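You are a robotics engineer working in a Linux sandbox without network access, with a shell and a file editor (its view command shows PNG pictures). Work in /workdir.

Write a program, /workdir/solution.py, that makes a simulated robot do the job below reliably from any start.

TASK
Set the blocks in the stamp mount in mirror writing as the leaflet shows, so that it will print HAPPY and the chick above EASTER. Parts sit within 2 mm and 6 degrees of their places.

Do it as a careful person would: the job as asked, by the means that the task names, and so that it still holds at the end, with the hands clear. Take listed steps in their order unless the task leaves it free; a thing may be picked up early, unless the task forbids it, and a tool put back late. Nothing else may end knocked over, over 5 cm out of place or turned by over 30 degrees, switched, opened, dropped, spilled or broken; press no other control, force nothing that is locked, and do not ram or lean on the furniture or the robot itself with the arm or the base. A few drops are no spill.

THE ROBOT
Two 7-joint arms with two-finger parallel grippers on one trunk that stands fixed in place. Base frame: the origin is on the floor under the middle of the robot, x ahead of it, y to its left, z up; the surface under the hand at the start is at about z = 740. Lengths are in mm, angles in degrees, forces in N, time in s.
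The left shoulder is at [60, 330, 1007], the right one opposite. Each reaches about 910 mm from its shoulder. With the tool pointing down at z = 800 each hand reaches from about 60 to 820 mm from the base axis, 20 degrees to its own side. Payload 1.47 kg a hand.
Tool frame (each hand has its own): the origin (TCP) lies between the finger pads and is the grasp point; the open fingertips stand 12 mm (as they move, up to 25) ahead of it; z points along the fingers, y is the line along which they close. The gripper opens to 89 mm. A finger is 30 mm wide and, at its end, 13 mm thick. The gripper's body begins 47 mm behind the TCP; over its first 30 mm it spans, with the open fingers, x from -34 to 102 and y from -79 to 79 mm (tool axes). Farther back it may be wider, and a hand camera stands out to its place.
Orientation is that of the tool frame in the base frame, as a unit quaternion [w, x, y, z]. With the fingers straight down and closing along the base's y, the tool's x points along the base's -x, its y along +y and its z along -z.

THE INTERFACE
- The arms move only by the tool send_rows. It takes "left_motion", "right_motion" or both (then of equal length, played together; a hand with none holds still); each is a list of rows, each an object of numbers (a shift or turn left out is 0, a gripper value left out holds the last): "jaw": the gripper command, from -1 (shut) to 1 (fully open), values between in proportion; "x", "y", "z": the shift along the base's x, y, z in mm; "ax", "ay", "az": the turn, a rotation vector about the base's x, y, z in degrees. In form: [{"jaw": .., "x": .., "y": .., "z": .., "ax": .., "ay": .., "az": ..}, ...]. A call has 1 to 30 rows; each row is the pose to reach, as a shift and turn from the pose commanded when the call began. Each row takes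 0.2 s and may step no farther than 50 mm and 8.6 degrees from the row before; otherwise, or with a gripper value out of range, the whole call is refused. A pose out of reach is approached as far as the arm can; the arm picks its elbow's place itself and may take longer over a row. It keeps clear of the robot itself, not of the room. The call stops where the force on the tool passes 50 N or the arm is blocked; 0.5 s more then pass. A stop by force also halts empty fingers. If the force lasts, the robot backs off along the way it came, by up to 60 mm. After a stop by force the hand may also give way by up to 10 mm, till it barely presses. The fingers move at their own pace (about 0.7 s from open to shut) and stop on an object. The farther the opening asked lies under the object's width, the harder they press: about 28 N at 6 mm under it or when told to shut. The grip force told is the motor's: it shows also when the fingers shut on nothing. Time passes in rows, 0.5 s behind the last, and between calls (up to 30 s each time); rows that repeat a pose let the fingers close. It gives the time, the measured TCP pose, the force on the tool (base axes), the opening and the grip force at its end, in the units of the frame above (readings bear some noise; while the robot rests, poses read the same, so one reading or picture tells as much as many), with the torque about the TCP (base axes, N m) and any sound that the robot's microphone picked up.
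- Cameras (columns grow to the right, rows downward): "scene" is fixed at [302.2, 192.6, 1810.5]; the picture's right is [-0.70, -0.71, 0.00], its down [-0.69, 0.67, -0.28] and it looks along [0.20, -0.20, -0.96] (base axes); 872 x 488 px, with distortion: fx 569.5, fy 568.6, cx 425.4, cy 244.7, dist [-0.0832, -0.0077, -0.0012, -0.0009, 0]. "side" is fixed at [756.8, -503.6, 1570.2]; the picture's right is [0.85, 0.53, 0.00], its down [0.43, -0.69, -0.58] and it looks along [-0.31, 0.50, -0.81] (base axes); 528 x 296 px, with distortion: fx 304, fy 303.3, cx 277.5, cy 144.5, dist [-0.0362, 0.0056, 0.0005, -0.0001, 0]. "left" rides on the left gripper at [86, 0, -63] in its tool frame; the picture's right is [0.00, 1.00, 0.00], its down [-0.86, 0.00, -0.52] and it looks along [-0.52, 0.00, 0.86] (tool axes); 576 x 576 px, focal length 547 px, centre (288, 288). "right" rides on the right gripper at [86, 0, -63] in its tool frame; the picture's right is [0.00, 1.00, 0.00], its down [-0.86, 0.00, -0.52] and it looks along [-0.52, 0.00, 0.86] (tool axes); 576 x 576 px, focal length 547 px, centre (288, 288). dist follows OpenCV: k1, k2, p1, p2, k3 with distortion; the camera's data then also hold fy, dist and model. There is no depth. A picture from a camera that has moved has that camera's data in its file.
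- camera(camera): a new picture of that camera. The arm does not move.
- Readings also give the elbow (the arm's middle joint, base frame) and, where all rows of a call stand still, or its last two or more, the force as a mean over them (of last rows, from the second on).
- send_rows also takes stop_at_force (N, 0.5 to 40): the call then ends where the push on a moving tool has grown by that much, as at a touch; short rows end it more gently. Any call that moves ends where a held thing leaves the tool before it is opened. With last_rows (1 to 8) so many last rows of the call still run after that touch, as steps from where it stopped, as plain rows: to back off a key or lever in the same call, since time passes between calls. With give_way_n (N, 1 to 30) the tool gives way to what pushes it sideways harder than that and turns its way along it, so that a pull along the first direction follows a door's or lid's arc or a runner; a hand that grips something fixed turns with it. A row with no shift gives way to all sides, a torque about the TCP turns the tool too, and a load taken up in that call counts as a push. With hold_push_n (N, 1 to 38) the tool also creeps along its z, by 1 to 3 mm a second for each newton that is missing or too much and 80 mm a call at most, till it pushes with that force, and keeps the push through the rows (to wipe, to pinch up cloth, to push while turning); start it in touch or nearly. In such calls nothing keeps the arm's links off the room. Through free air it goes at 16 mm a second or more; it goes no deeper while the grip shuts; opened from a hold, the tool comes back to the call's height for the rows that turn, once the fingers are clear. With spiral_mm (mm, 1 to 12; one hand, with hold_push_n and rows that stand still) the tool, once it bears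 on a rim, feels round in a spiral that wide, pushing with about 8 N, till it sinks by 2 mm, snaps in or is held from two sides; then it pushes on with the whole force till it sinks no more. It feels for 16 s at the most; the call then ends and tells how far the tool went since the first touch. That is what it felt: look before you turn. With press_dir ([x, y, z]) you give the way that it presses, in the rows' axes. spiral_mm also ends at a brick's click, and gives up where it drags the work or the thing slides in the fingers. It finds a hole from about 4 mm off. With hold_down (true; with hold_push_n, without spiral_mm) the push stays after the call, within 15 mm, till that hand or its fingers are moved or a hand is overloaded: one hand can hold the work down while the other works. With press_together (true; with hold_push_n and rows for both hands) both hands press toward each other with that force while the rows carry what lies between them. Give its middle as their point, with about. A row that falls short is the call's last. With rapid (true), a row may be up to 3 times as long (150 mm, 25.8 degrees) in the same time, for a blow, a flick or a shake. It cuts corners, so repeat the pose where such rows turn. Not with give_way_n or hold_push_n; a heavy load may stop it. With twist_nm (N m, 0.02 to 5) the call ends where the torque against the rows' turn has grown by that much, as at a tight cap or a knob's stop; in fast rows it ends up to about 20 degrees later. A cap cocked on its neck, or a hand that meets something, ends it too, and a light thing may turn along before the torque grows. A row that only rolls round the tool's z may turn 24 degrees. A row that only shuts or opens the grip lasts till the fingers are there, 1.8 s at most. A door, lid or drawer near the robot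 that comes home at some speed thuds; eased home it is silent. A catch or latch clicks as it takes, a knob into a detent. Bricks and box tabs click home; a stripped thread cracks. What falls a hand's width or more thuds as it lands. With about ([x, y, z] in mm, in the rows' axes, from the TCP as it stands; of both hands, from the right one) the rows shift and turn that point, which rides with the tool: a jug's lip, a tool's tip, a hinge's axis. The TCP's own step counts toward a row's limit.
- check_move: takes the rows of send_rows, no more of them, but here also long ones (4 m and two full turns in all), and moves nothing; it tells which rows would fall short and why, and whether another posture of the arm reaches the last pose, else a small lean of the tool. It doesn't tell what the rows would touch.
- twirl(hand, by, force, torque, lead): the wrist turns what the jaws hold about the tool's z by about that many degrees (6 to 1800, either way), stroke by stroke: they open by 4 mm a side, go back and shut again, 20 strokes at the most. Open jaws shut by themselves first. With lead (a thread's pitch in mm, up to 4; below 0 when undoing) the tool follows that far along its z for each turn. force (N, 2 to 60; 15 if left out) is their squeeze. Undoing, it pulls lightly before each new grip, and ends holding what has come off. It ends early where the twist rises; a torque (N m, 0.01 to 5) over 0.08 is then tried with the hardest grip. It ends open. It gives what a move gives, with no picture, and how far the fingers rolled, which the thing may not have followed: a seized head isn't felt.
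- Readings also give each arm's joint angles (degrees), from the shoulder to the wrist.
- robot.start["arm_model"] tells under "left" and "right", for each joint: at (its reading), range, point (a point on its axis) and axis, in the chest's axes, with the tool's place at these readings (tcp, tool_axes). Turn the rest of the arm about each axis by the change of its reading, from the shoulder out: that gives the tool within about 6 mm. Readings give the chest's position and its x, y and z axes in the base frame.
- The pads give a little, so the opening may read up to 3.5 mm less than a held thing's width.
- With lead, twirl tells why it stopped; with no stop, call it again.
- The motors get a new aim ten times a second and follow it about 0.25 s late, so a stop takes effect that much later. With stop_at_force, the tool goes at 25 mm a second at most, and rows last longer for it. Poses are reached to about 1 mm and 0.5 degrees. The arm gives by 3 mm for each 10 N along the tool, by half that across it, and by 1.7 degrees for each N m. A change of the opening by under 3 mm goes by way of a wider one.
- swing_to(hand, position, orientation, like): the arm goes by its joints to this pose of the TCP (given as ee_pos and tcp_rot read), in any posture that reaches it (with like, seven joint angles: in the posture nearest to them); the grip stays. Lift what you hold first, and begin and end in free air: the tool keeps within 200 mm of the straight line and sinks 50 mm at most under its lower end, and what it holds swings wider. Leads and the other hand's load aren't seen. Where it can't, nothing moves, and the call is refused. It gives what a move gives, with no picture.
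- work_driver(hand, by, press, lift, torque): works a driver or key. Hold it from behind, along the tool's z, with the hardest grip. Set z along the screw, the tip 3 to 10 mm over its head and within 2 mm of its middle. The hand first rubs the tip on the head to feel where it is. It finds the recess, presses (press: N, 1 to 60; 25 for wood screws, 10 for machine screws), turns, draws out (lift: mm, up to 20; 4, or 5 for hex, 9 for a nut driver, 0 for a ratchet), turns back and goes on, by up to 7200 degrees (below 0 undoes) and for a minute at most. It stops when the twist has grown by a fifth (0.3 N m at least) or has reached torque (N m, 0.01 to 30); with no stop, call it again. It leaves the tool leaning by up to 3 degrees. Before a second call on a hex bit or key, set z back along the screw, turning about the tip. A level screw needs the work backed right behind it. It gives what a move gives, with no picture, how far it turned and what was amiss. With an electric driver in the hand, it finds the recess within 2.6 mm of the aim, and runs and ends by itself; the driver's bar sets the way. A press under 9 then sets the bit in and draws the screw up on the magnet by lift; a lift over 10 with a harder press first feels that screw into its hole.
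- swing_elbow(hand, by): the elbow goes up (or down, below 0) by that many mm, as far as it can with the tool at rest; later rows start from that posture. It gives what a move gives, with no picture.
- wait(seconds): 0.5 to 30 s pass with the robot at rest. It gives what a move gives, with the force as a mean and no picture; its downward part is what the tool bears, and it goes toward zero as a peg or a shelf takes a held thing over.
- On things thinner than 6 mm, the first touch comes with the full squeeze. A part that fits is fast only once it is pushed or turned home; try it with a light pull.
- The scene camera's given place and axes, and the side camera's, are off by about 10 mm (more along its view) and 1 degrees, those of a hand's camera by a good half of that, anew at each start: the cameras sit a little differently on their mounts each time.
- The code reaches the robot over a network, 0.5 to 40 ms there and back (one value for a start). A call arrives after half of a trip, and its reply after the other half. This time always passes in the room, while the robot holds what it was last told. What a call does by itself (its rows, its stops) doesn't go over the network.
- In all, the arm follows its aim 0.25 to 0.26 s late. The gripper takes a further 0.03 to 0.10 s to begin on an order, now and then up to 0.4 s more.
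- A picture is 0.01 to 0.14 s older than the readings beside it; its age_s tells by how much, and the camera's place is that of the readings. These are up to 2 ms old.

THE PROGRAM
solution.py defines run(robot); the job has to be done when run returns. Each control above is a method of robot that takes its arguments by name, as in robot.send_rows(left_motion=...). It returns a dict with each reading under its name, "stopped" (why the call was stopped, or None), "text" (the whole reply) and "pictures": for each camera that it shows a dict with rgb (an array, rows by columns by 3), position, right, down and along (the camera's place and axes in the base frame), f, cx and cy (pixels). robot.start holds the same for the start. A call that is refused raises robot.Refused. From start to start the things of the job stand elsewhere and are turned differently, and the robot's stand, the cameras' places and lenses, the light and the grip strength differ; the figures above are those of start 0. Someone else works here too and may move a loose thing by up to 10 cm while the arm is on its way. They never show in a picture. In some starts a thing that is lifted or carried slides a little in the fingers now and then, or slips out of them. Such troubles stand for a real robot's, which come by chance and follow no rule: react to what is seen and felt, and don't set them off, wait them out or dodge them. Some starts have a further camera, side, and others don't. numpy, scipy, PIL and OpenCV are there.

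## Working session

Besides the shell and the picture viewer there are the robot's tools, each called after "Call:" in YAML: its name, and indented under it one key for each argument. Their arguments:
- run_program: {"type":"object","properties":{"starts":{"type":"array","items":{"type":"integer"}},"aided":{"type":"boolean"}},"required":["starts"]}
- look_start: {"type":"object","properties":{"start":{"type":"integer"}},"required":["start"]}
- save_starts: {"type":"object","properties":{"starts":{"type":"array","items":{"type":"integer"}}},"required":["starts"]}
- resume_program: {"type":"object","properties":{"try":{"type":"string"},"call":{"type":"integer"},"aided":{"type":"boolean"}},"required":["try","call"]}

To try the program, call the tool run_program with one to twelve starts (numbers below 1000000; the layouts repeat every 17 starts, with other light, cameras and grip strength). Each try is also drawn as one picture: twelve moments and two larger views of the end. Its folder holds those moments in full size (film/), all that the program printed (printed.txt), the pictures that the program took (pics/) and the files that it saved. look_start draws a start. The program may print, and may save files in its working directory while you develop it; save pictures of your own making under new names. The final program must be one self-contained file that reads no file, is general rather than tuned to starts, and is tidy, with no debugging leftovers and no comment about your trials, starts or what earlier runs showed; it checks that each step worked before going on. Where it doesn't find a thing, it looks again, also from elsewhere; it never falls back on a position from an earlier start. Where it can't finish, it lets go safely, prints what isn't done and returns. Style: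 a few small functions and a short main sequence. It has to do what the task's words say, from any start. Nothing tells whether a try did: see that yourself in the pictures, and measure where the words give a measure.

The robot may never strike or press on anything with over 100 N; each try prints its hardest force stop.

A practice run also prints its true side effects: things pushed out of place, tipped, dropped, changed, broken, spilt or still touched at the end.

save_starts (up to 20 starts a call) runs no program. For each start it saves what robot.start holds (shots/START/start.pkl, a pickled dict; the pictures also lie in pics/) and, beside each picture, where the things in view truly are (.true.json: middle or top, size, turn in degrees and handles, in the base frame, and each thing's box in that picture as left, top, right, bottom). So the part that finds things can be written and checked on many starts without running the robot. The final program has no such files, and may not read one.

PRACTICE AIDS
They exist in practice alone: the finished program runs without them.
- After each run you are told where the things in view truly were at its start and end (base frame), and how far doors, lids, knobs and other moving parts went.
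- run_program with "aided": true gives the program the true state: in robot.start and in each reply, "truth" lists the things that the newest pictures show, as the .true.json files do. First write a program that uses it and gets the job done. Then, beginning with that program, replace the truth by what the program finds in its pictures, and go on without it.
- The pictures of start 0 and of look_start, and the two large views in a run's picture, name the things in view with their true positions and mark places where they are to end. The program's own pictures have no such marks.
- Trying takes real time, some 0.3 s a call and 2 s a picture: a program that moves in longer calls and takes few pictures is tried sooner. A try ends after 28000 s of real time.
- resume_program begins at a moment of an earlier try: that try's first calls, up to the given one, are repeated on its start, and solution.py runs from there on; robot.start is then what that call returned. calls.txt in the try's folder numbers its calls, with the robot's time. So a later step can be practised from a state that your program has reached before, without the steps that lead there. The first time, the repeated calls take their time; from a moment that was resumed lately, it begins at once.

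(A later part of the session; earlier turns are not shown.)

View /workdir/v/scenes0.png

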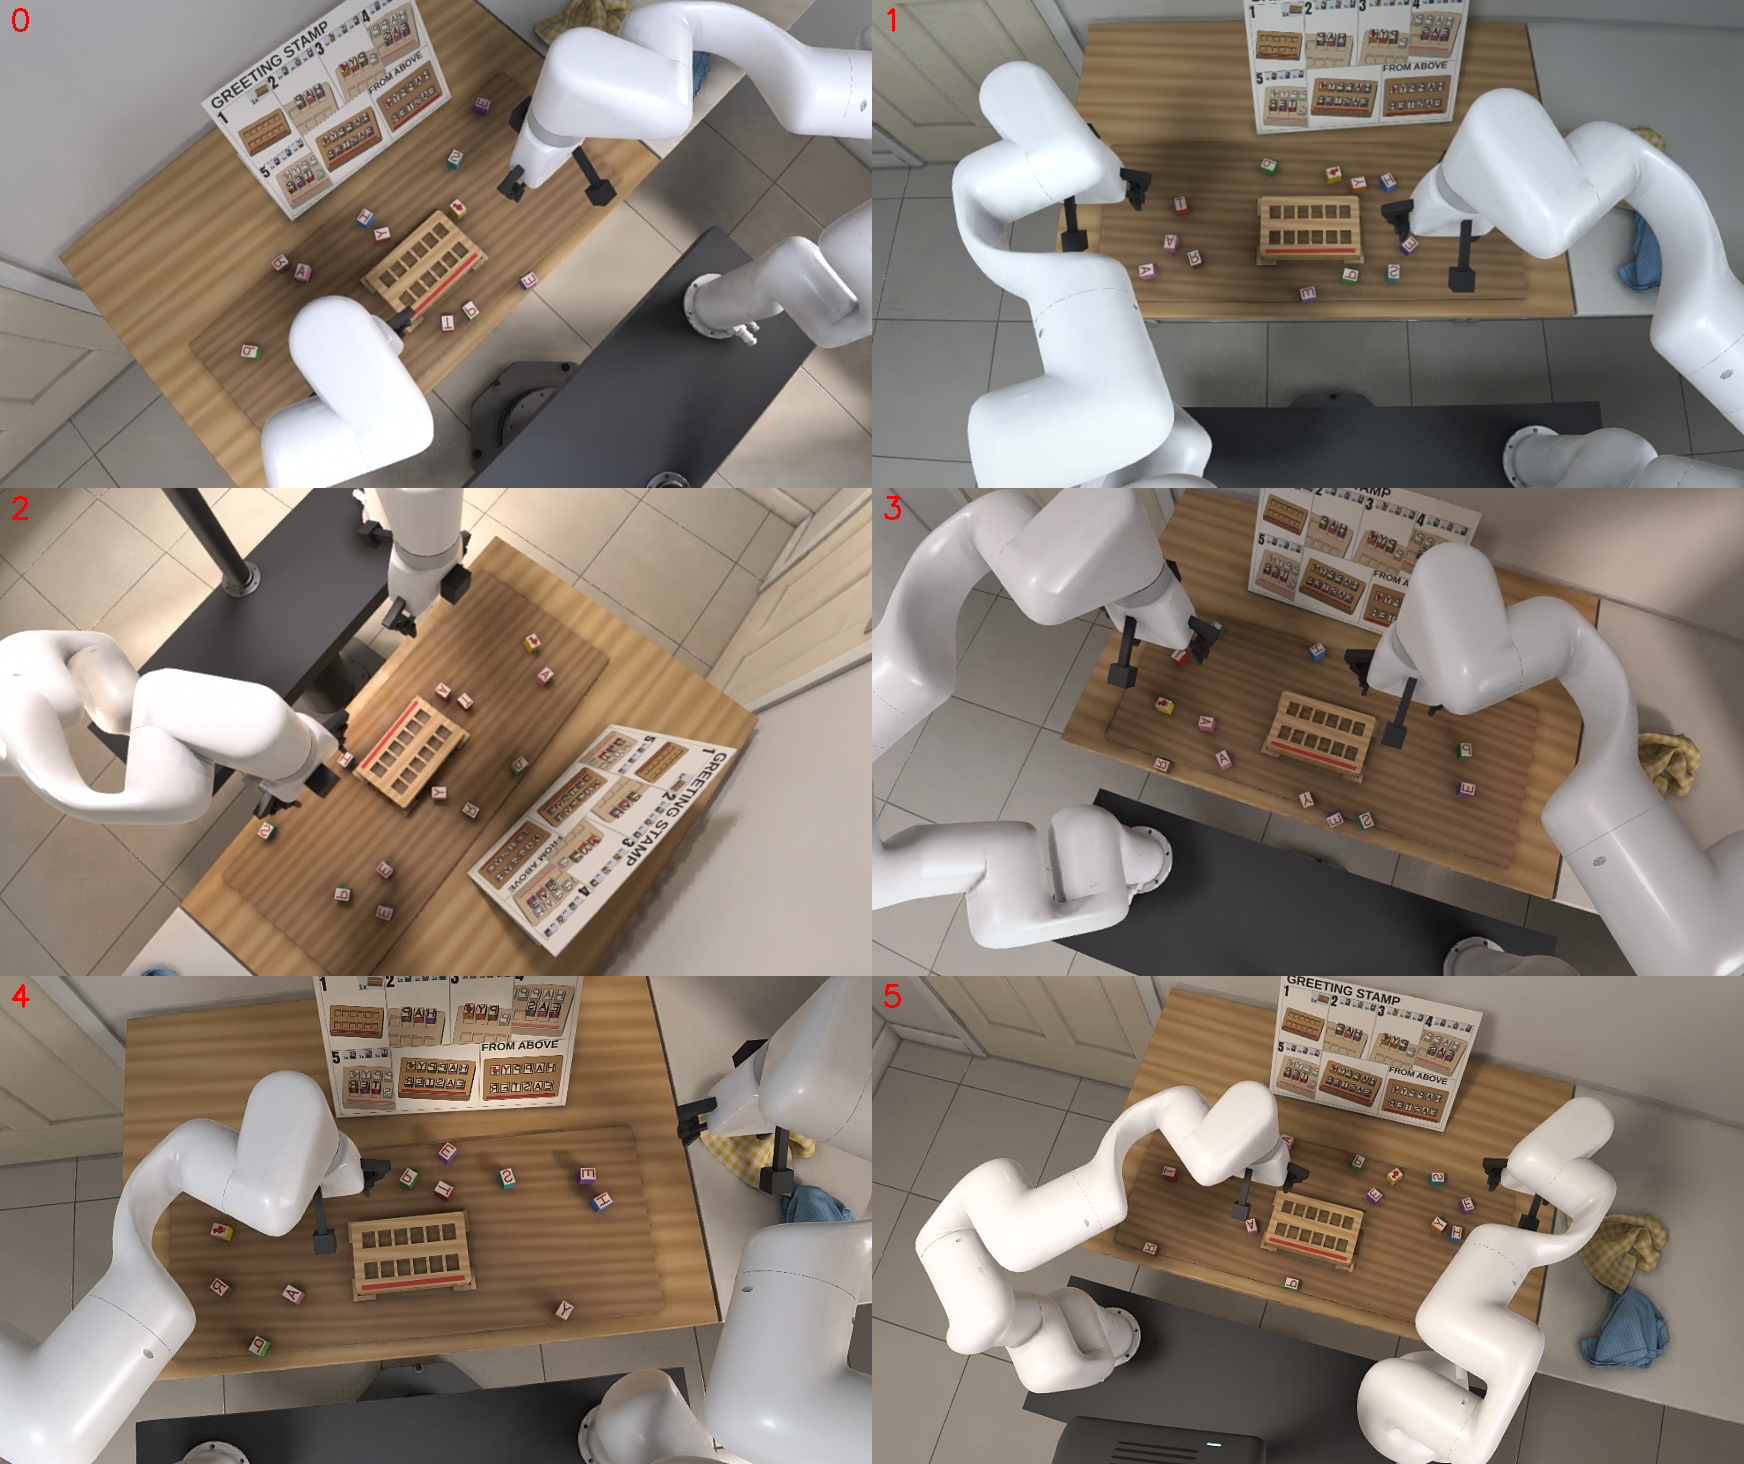

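View /workdir/v/a.png

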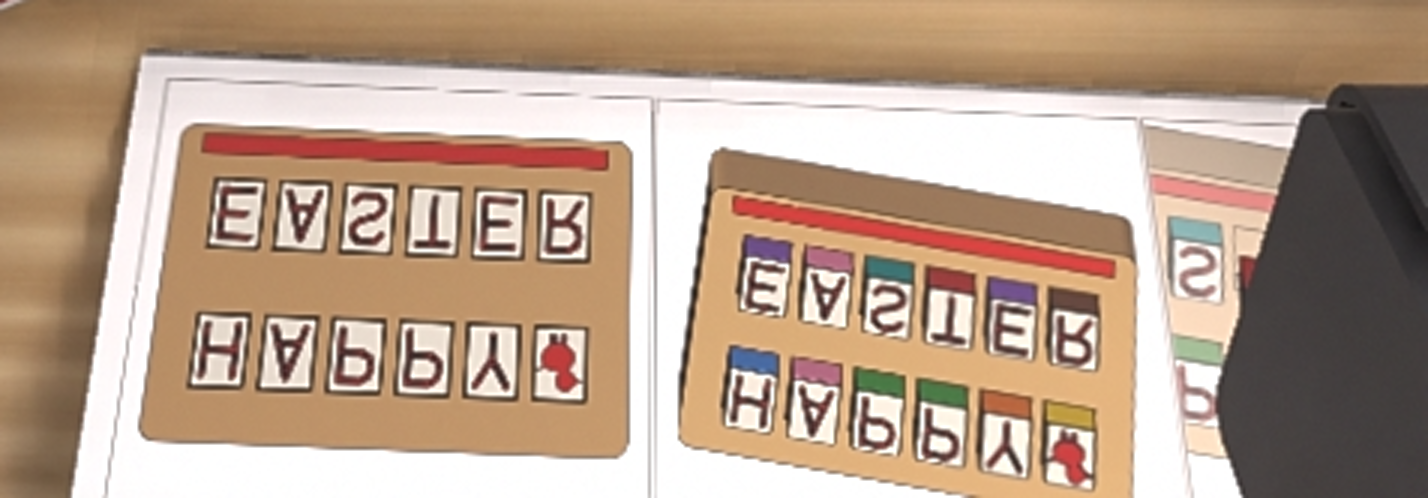

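View /workdir/v/b.png

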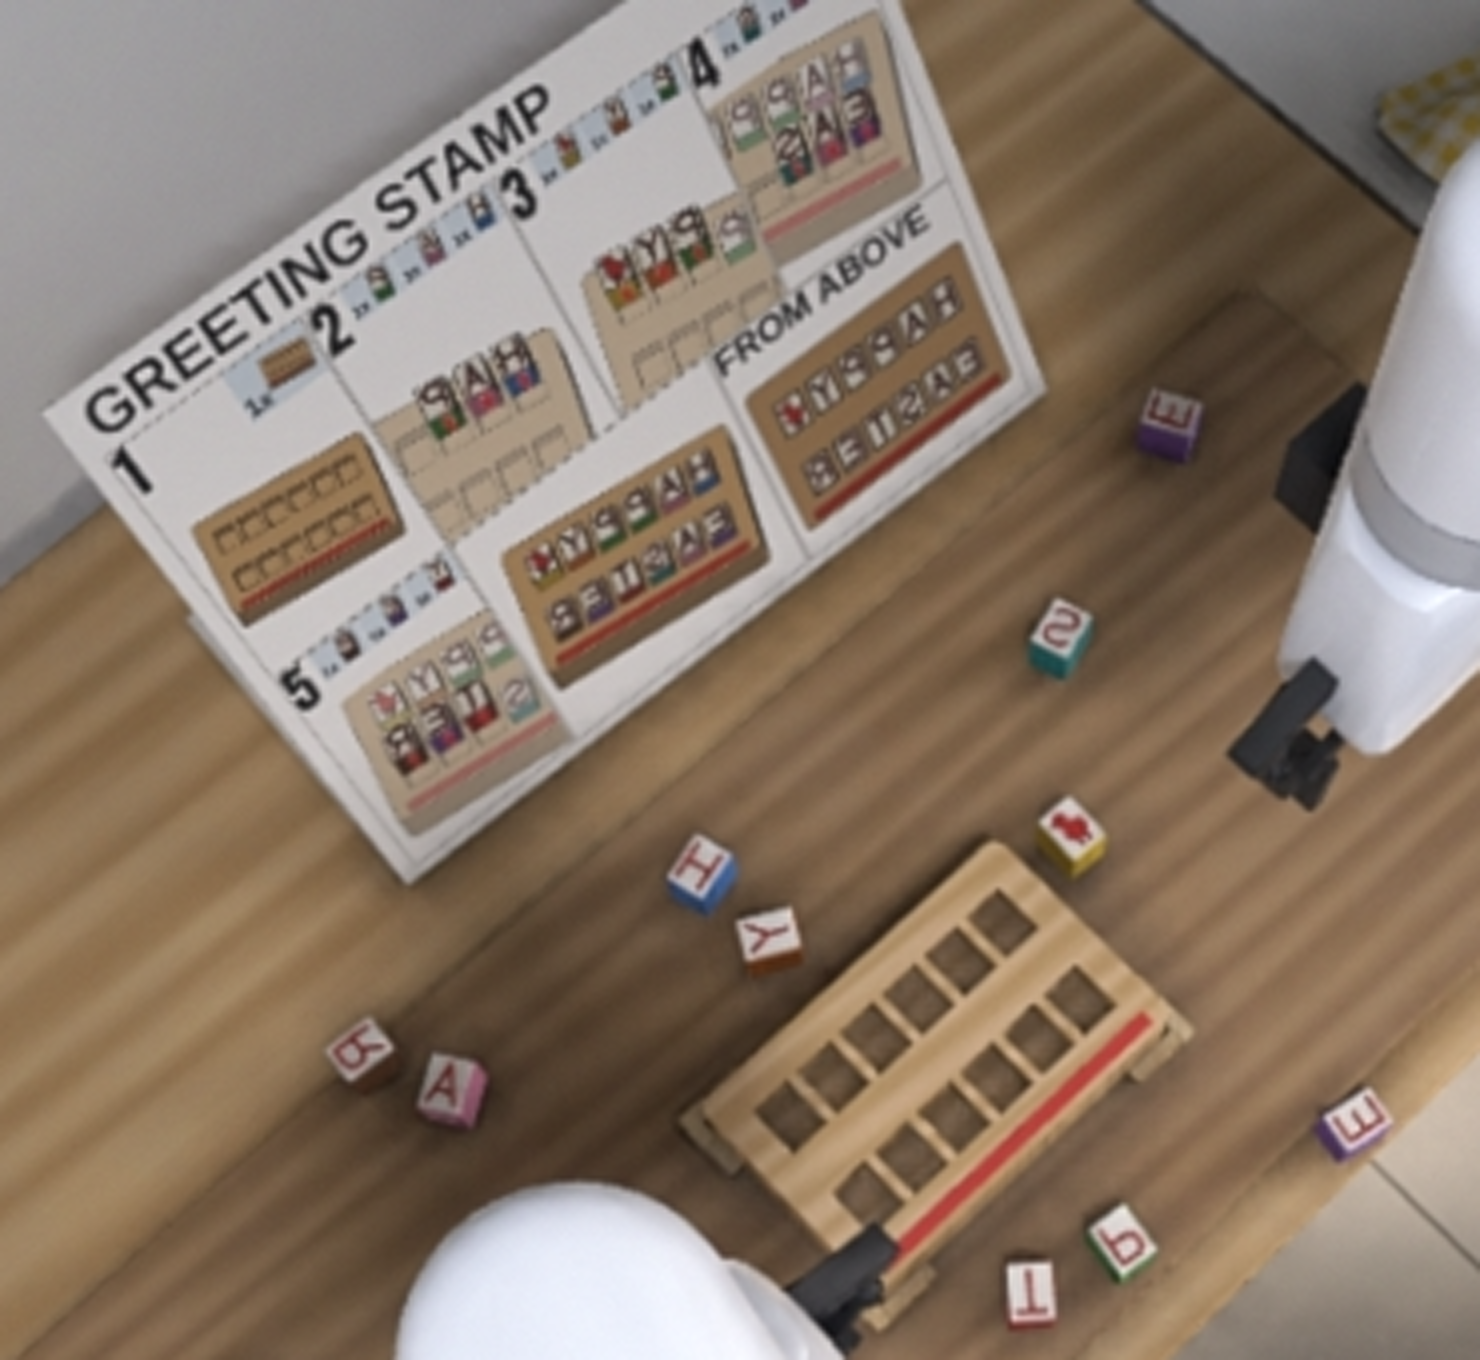

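View /workdir/v/scenes1.png

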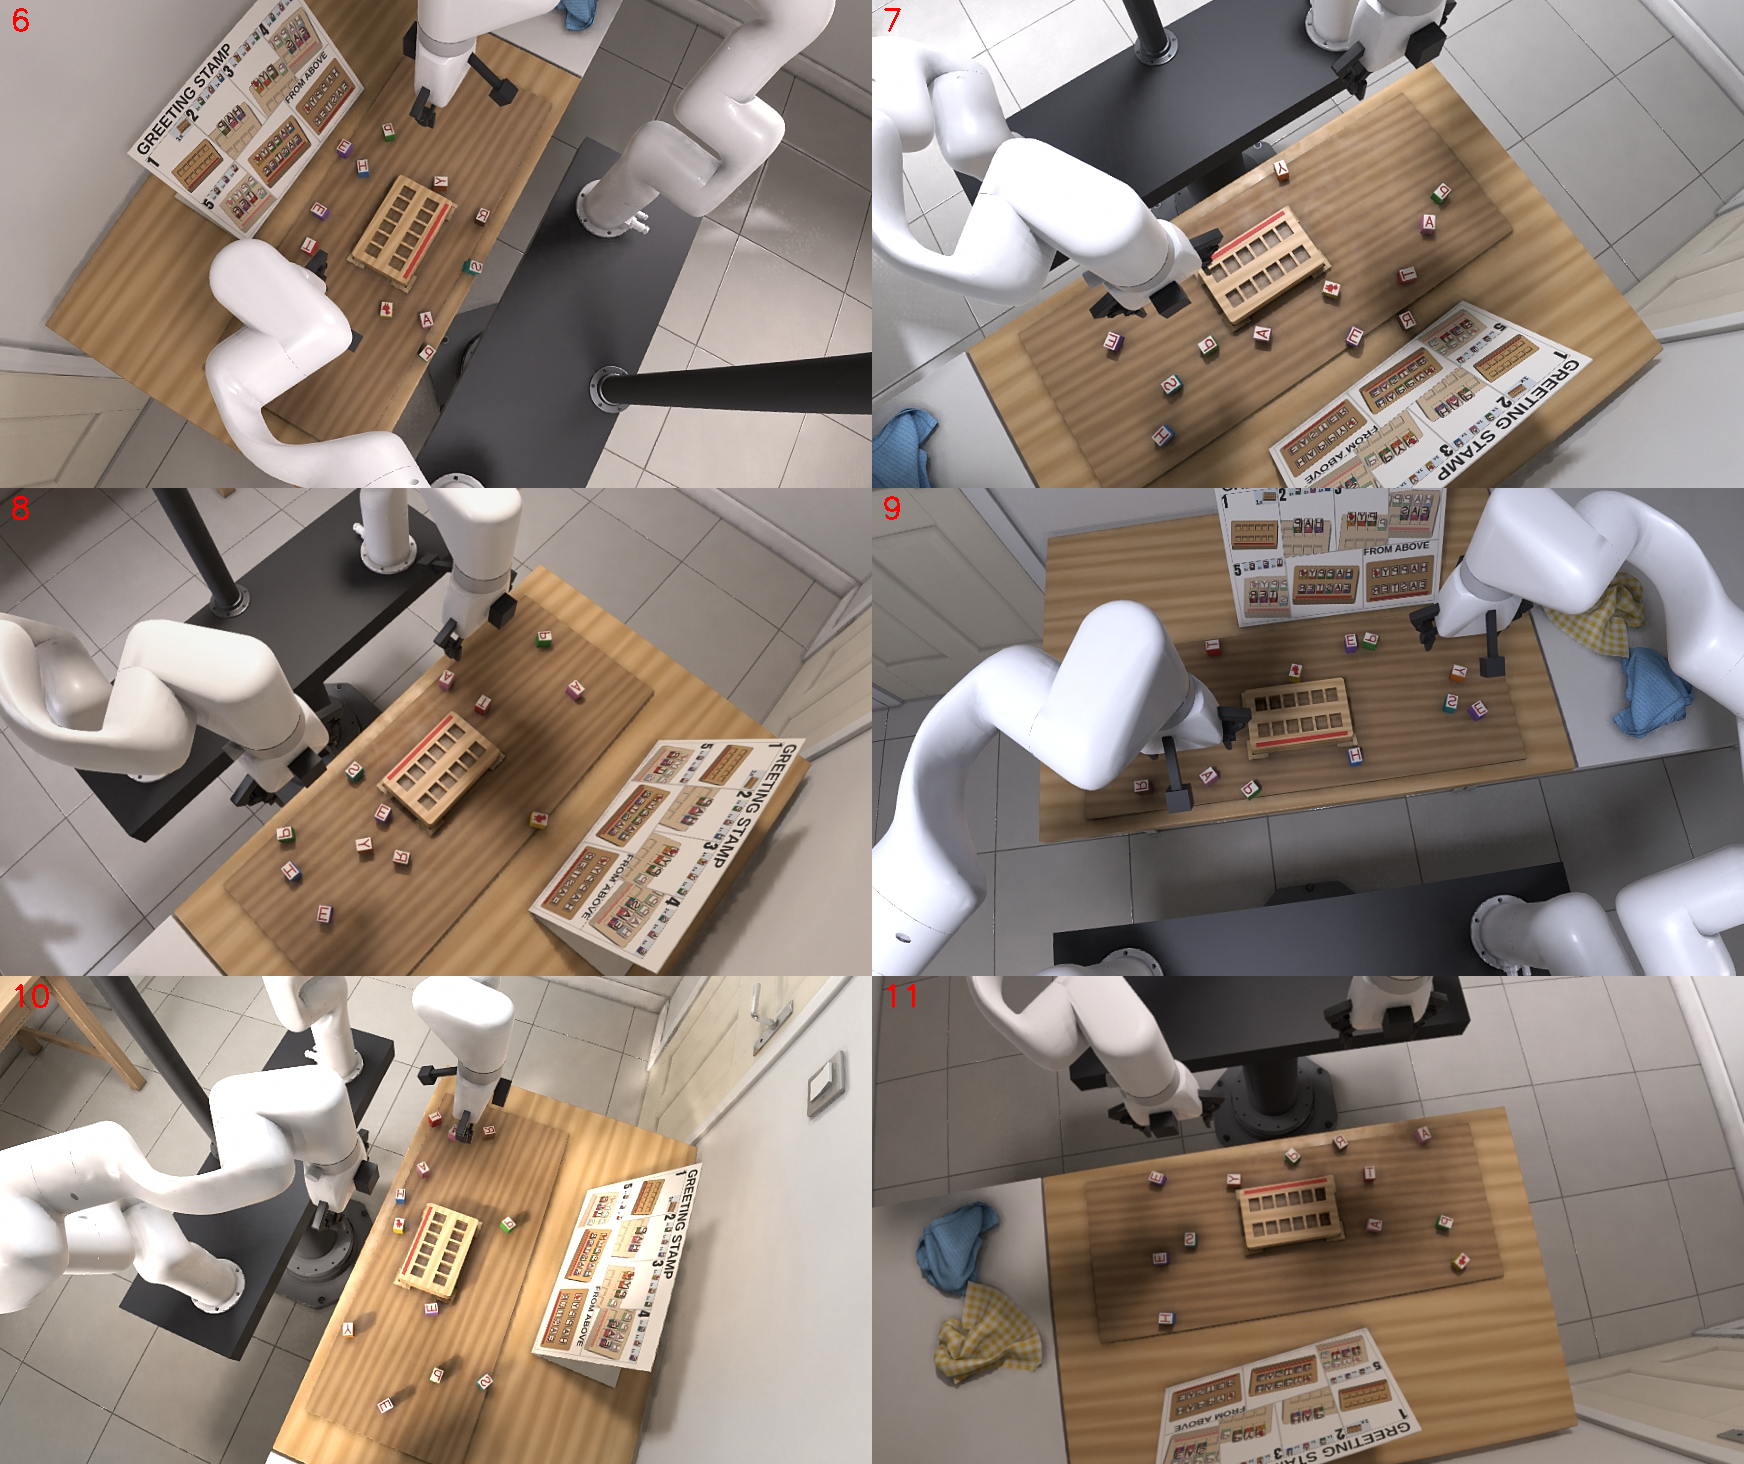

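View /workdir/v/scenes2.png

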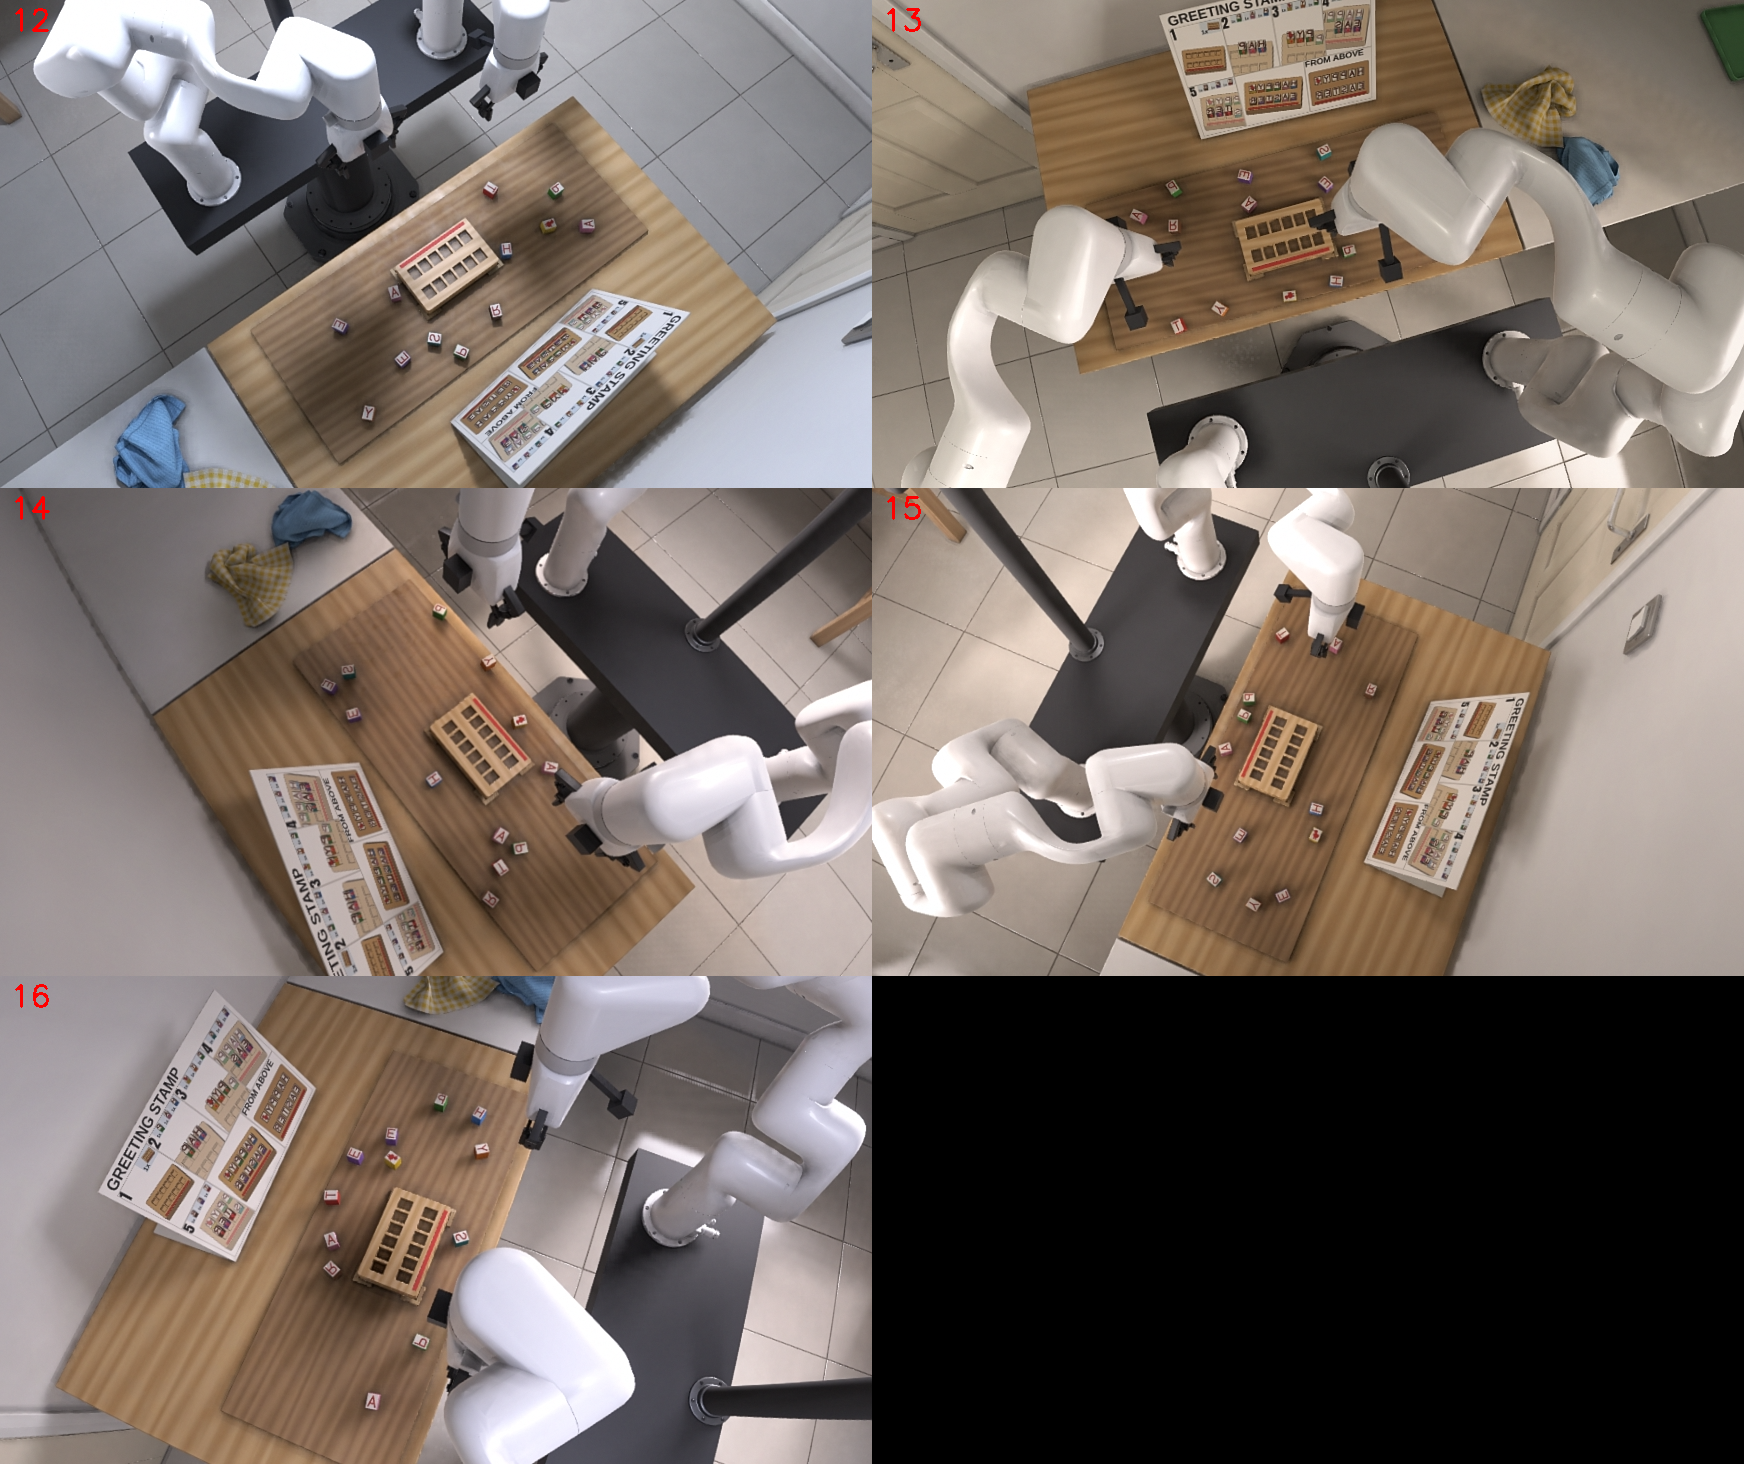

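```bash
cd /workdir; python3 -c "
import cv2,numpy as np
ims=[]
for s in (3,4,6,7,9,14):
  for c in ('right','left'):
    im=cv2.imread(f'shots/{s}/pics/000_{c}.png'); cv2.putText(im,str(s),(10,30),0,1,(0,0,255),2); ims.append(cv2.resize(im,(480,480),interpolation=cv2.INTER_AREA))
cv2.imwrite(f'v/a.png',np.vstack([np.hstack(ims[i:i+4]) for i in (0,4,8)]))
"
```

```text
(no output)
```

View /workdir/v/a.png

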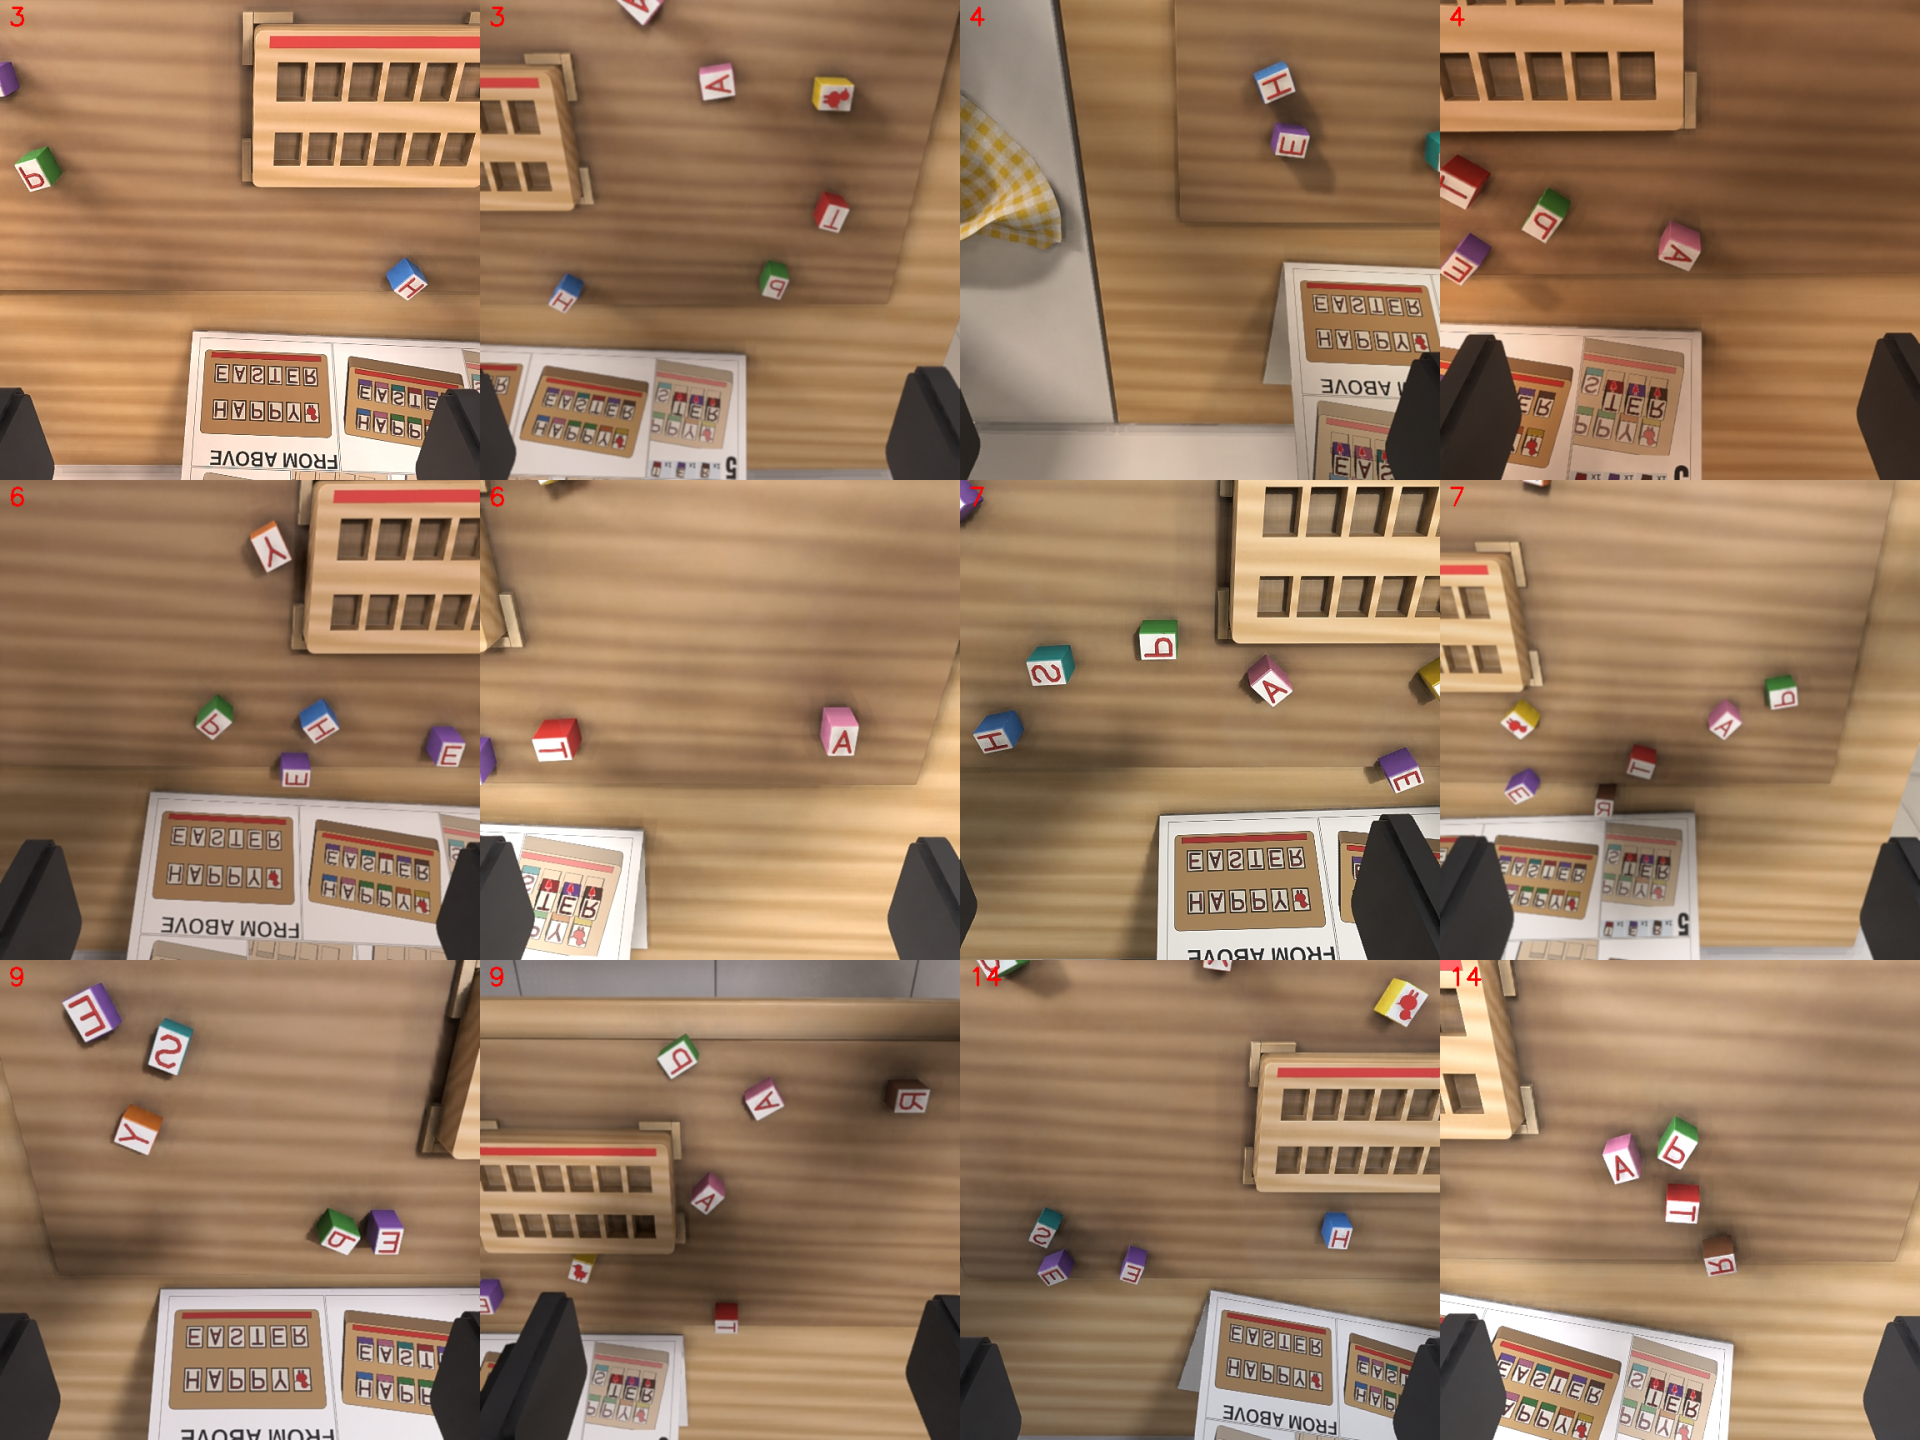

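```bash
cd /workdir; cat > dev/base.py <<'E'
import numpy as np, pickle, time
from scipy.spatial.transform import Rotation as Rot
LOG=[]
def Rq(q): return Rot.from_quat([q[1],q[2],q[3],q[0]])
DOWN=Rot.from_quat([0,1,0,0])
def down(yaw,tx=0,ty=0): return Rot.from_euler('z',yaw,degrees=True)*Rot.from_rotvec([tx,ty,0],degrees=True)*DOWN
class B:
    def __init__(s,robot):
        s.r=robot; s.s=dict(robot.start)
    def upd(s,rep):
        s.s.update(rep); return rep
    def pose(s,h): return np.array(s.s[h+'_ee_pos']),Rq(s.s[h+'_tcp_rot'])
    def move(s,h,p=None,R=None,jaw=None,step=40,hold=1,**kw):
        p0,R0=s.pose(h)
        p=p0 if p is None else np.array(p,float); R=R0 if R is None else R
        d=p-p0; rv=(R*R0.inv()).as_rotvec(degrees=True)
        n=int(max(1,np.ceil(np.linalg.norm(d)/step),np.ceil(np.linalg.norm(rv)/8.0)))
        rows=[]
        for i in list(range(1,n+1))+[n]*hold:
            f=i/n
            row=dict(zip(('x','y','z','ax','ay','az'),map(float,np.r_[d*f,rv*f])))
            if jaw is not None: row['jaw']=jaw
            rows.append(row)
        rep=s.upd(s.r.send_rows(**{h+'_motion':rows},**kw))
        p1,R1=s.pose(h)
        print(h,'->',p.round(1),'got',p1.round(1),'rot err',(R1*R.inv()).as_rotvec(degrees=True).round(2),'stop',rep['stopped'],'gap',rep[h+'_finger_gap'],'F',rep[h+'_ft_force'],'t',rep['t'],'pics',list(rep.get('pictures',{})), 'J',rep[h+'_joint angles'])
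        return rep
    def pic(s,c,tag=''):
        rep=s.upd(s.r.camera(camera=c))
        LOG.append((tag,c,rep)); return rep
def save(): pickle.dump(LOG,open('log.pkl','wb'))
E
cat dev/base.py > solution.py; cat >> solution.py <<'E'
def run(robot):
    b=B(robot)
    r=b.move('left',[350,420,1050]); print(r['text']); print(r.keys())
    M=np.array([500,25,786.])
    for yaw,h,tx,ty in ((0,110,0,0),(0,60,0,0),(0,110,0,-25),(45,110,0,0),(90,110,0,0),(90,50,0,0),(0,110,20,0),(-45,110,0,0),(-90,110,0,0),(-90,50,0,0)):
        R=down(yaw,tx,ty)
        ax=R.apply([-0.52,0,0.86]); dist=(h+63)/0.86
        cam=M-ax*dist
        p=cam-R.apply([86,0,-63])
        b.move('right',p,R); r=b.pic('right','mount')
    print(r['text']); print(r.keys())
    b.move('right',[480,-200,900],down(0))
    for jaw in (1,0.5,0,-0.2,-0.4,-0.6,-1):
        b.move('right',[480,-200,785],down(0),jaw=jaw,hold=4)
        b.pic('right','jaw')
        r=b.move('right',[480,-200,750],step=3,stop_at_force=3)
        print(r['text'])
        b.move('right',[480,-200,790])
    save()
E
```

```text
(no output)
```

Call:
run_program:
  starts: [0]
  aided: true

```text
start 0: the program ran to its end; ended at 55 s after 50 calls; force stops 0; side effects: none; picture: runs/002_start0/film.png
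truly, at the start (base frame, mm): letter block middle [649.0, 40.0, 764.0], turned 15.0 degrees; letter block middle [651.0, 197.0, 764.0], turned -146.0 degrees; letter block middle [382.0, 21.0, 764.0], turned 82.0 degrees; letter block middle [603.0, 363.0, 764.0], turned -49.0 degrees; letter block middle [601.0, 39.0, 764.0], turned -28.0 degrees; chick picture block middle [540.0, -102.0, 764.0], turned -92.0 degrees; letter block middle [346.0, -100.0, 756.0], turned 169.0 degrees; letter block middle [501.0, 224.0, 764.0], turned -60.0 degrees; letter block middle [618.0, -172.0, 764.0], turned 17.0 degrees; letter block middle [394.0, 68.0, 764.0], turned 51.0 degrees; letter block middle [665.0, -297.0, 764.0], turned 117.0 degrees; letter block middle [692.0, 216.0, 764.0], turned -4.0 degrees; stamp mount middle [500.0, 25.0, 767.0], turned -90.0 degrees; stamp parts board middle [530.0, 25.0, 748.0], turned -90.0 degrees
truly, at the end (base frame, mm): letter block middle [649.0, 40.0, 764.0], turned 15.0 degrees; letter block middle [651.0, 197.0, 764.0], turned -146.0 degrees; letter block middle [382.0, 21.0, 764.0], turned 82.0 degrees; letter block middle [603.0, 363.0, 764.0], turned -49.0 degrees; letter block middle [601.0, 39.0, 764.0], turned -28.0 degrees; chick picture block middle [540.0, -102.0, 764.0], turned -92.0 degrees; letter block middle [346.0, -100.0, 756.0], turned 169.0 degrees; letter block middle [501.0, 224.0, 764.0], turned -60.0 degrees; letter block middle [618.0, -172.0, 764.0], turned 17.0 degrees; letter block middle [394.0, 68.0, 764.0], turned 51.0 degrees; letter block middle [665.0, -297.0, 764.0], turned 117.0 degrees; letter block middle [692.0, 216.0, 764.0], turned -4.0 degrees; stamp mount middle [500.0, 25.0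, 767.0], turned -90.0 degrees; stamp parts board middle [530.0, 25.0, 748.0], turned -90.0 degrees; stamp leaflet middle [837.0, -68.0, 873.0], turned -93.0 degrees
 [34.4, -45.7, -35.0, 132.9, -24.3, 87.4, -170.4]
left_elbow: [-71.9, 456.2, 1242.7]
right_ee_pos: [480.3, -199.5, 773.3]
right_tcp_rot: [0.002, 0.0, 1.0, -0.003]
right_ft_force: [-0.1, -0.4, 0.4]
right_torque: [0.02, 0.0, 0.01]
right_finger_gap: 18.2
right_gripper_force: 0.0
right_joint angles: [-59.8, 93.5, 93.4, 128.1, -90.9, 95.0, -111.9]
right_elbow: [251.2, -556.7, 990.1]
right joints allow a turn about the tool's z of: [290.0, -60.0]
chest position: [-0.2, -0.3, 1006.9]
chest axes: [[1.0, 0.0, 0.0], [0.0, 1.0, 0.0], [0.0, 0.0, 1.0]]
stopped in row 6 (right hand): the force on the tool changed by as much as was asked; the commanded pose now lies on the row's line, as far along as the tool got
right -> [ 480. -200.  790.] got [ 481.1 -198.6  790.4] rot err [0. 0. 0.] stop None gap 18.2 F [0.4, -0.3, -0.4] t 50.2 pics [] J [-59.4, 92.1, 95.5, 127.7, -88.6, 95.9, -111.7]
right -> [ 480. -200.  785.] got [ 479.3 -200.4  786. ] rot err [ 0.46 -0.23  0.  ] stop None gap 0.1 F [0.1, -0.4, -0.1] t 51.7 pics [] J [-60.5, 92.7, 94.9, 128.4, -89.1, 95.1, -112.1]
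right -> [ 480. -200.  750.] got [ 477.8 -201.5  772.3] rot err [0. 0. 0.] stop stopped in row 7 (right hand): the force on the tool changed by as much as was asked; the commanded pose now lies on the row's line, as far along as the tool got gap 0.1 F [-1.1, -0.2, 0.5] t 53.6 pics [] J [-61.0, 92.9, 92.9, 128.9, -90.5, 93.7, -112.1]
t: 53.6
left_ee_pos: [349.5, 417.8, 1050.3]
left_tcp_rot: [0.0, 0.0, 1.0, 0.0]
left_ft_force: [0.6, -0.5, 0.1]
left_torque: [0.0, 0.01, 0.0]
left_finger_gap: 88.9
left_gripper_force: 0.0
left_joint angles: [34.4, -45.7, -35.0, 132.9, -24.3, 87.4, -170.4]
left_elbow: [-71.9, 456.2, 1242.7]
right_ee_pos: [477.8, -201.5, 772.3]
right_tcp_rot: [0.002, 0.0, 1.0, 0.004]
right_ft_force: [-1.1, -0.2, 0.5]
right_torque: [0.02, 0.03, -0.02]
right_finger_gap: 0.1
right_gripper_force: 23.3
right_joint angles: [-61.0, 92.9, 92.9, 128.9, -90.5, 93.7, -112.1]
right_elbow: [250.9, -558.7, 994.8]
right joints allow a turn about the tool's z of: [280.0, -60.0]
chest position: [-0.2, -0.3, 1006.9]
chest axes: [[1.0, 0.0, 0.0], [0.0, 1.0, 0.0], [0.0, 0.0, 1.0]]
stopped in row 7 (right hand): the force on the tool changed by as much as was asked; the commanded pose now lies on the row's line, as far along as the tool got
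right -> [ 480. -200.  790.] got [ 480.8 -200.1  790. ] rot err [0. 0. 0.] stop None gap 0.1 F [-1.0, 0.4, 0.1] t 54.5 pics [] J [-60.3, 91.6, 95.1, 128.1, -88.1, 94.6, -112.2]
```

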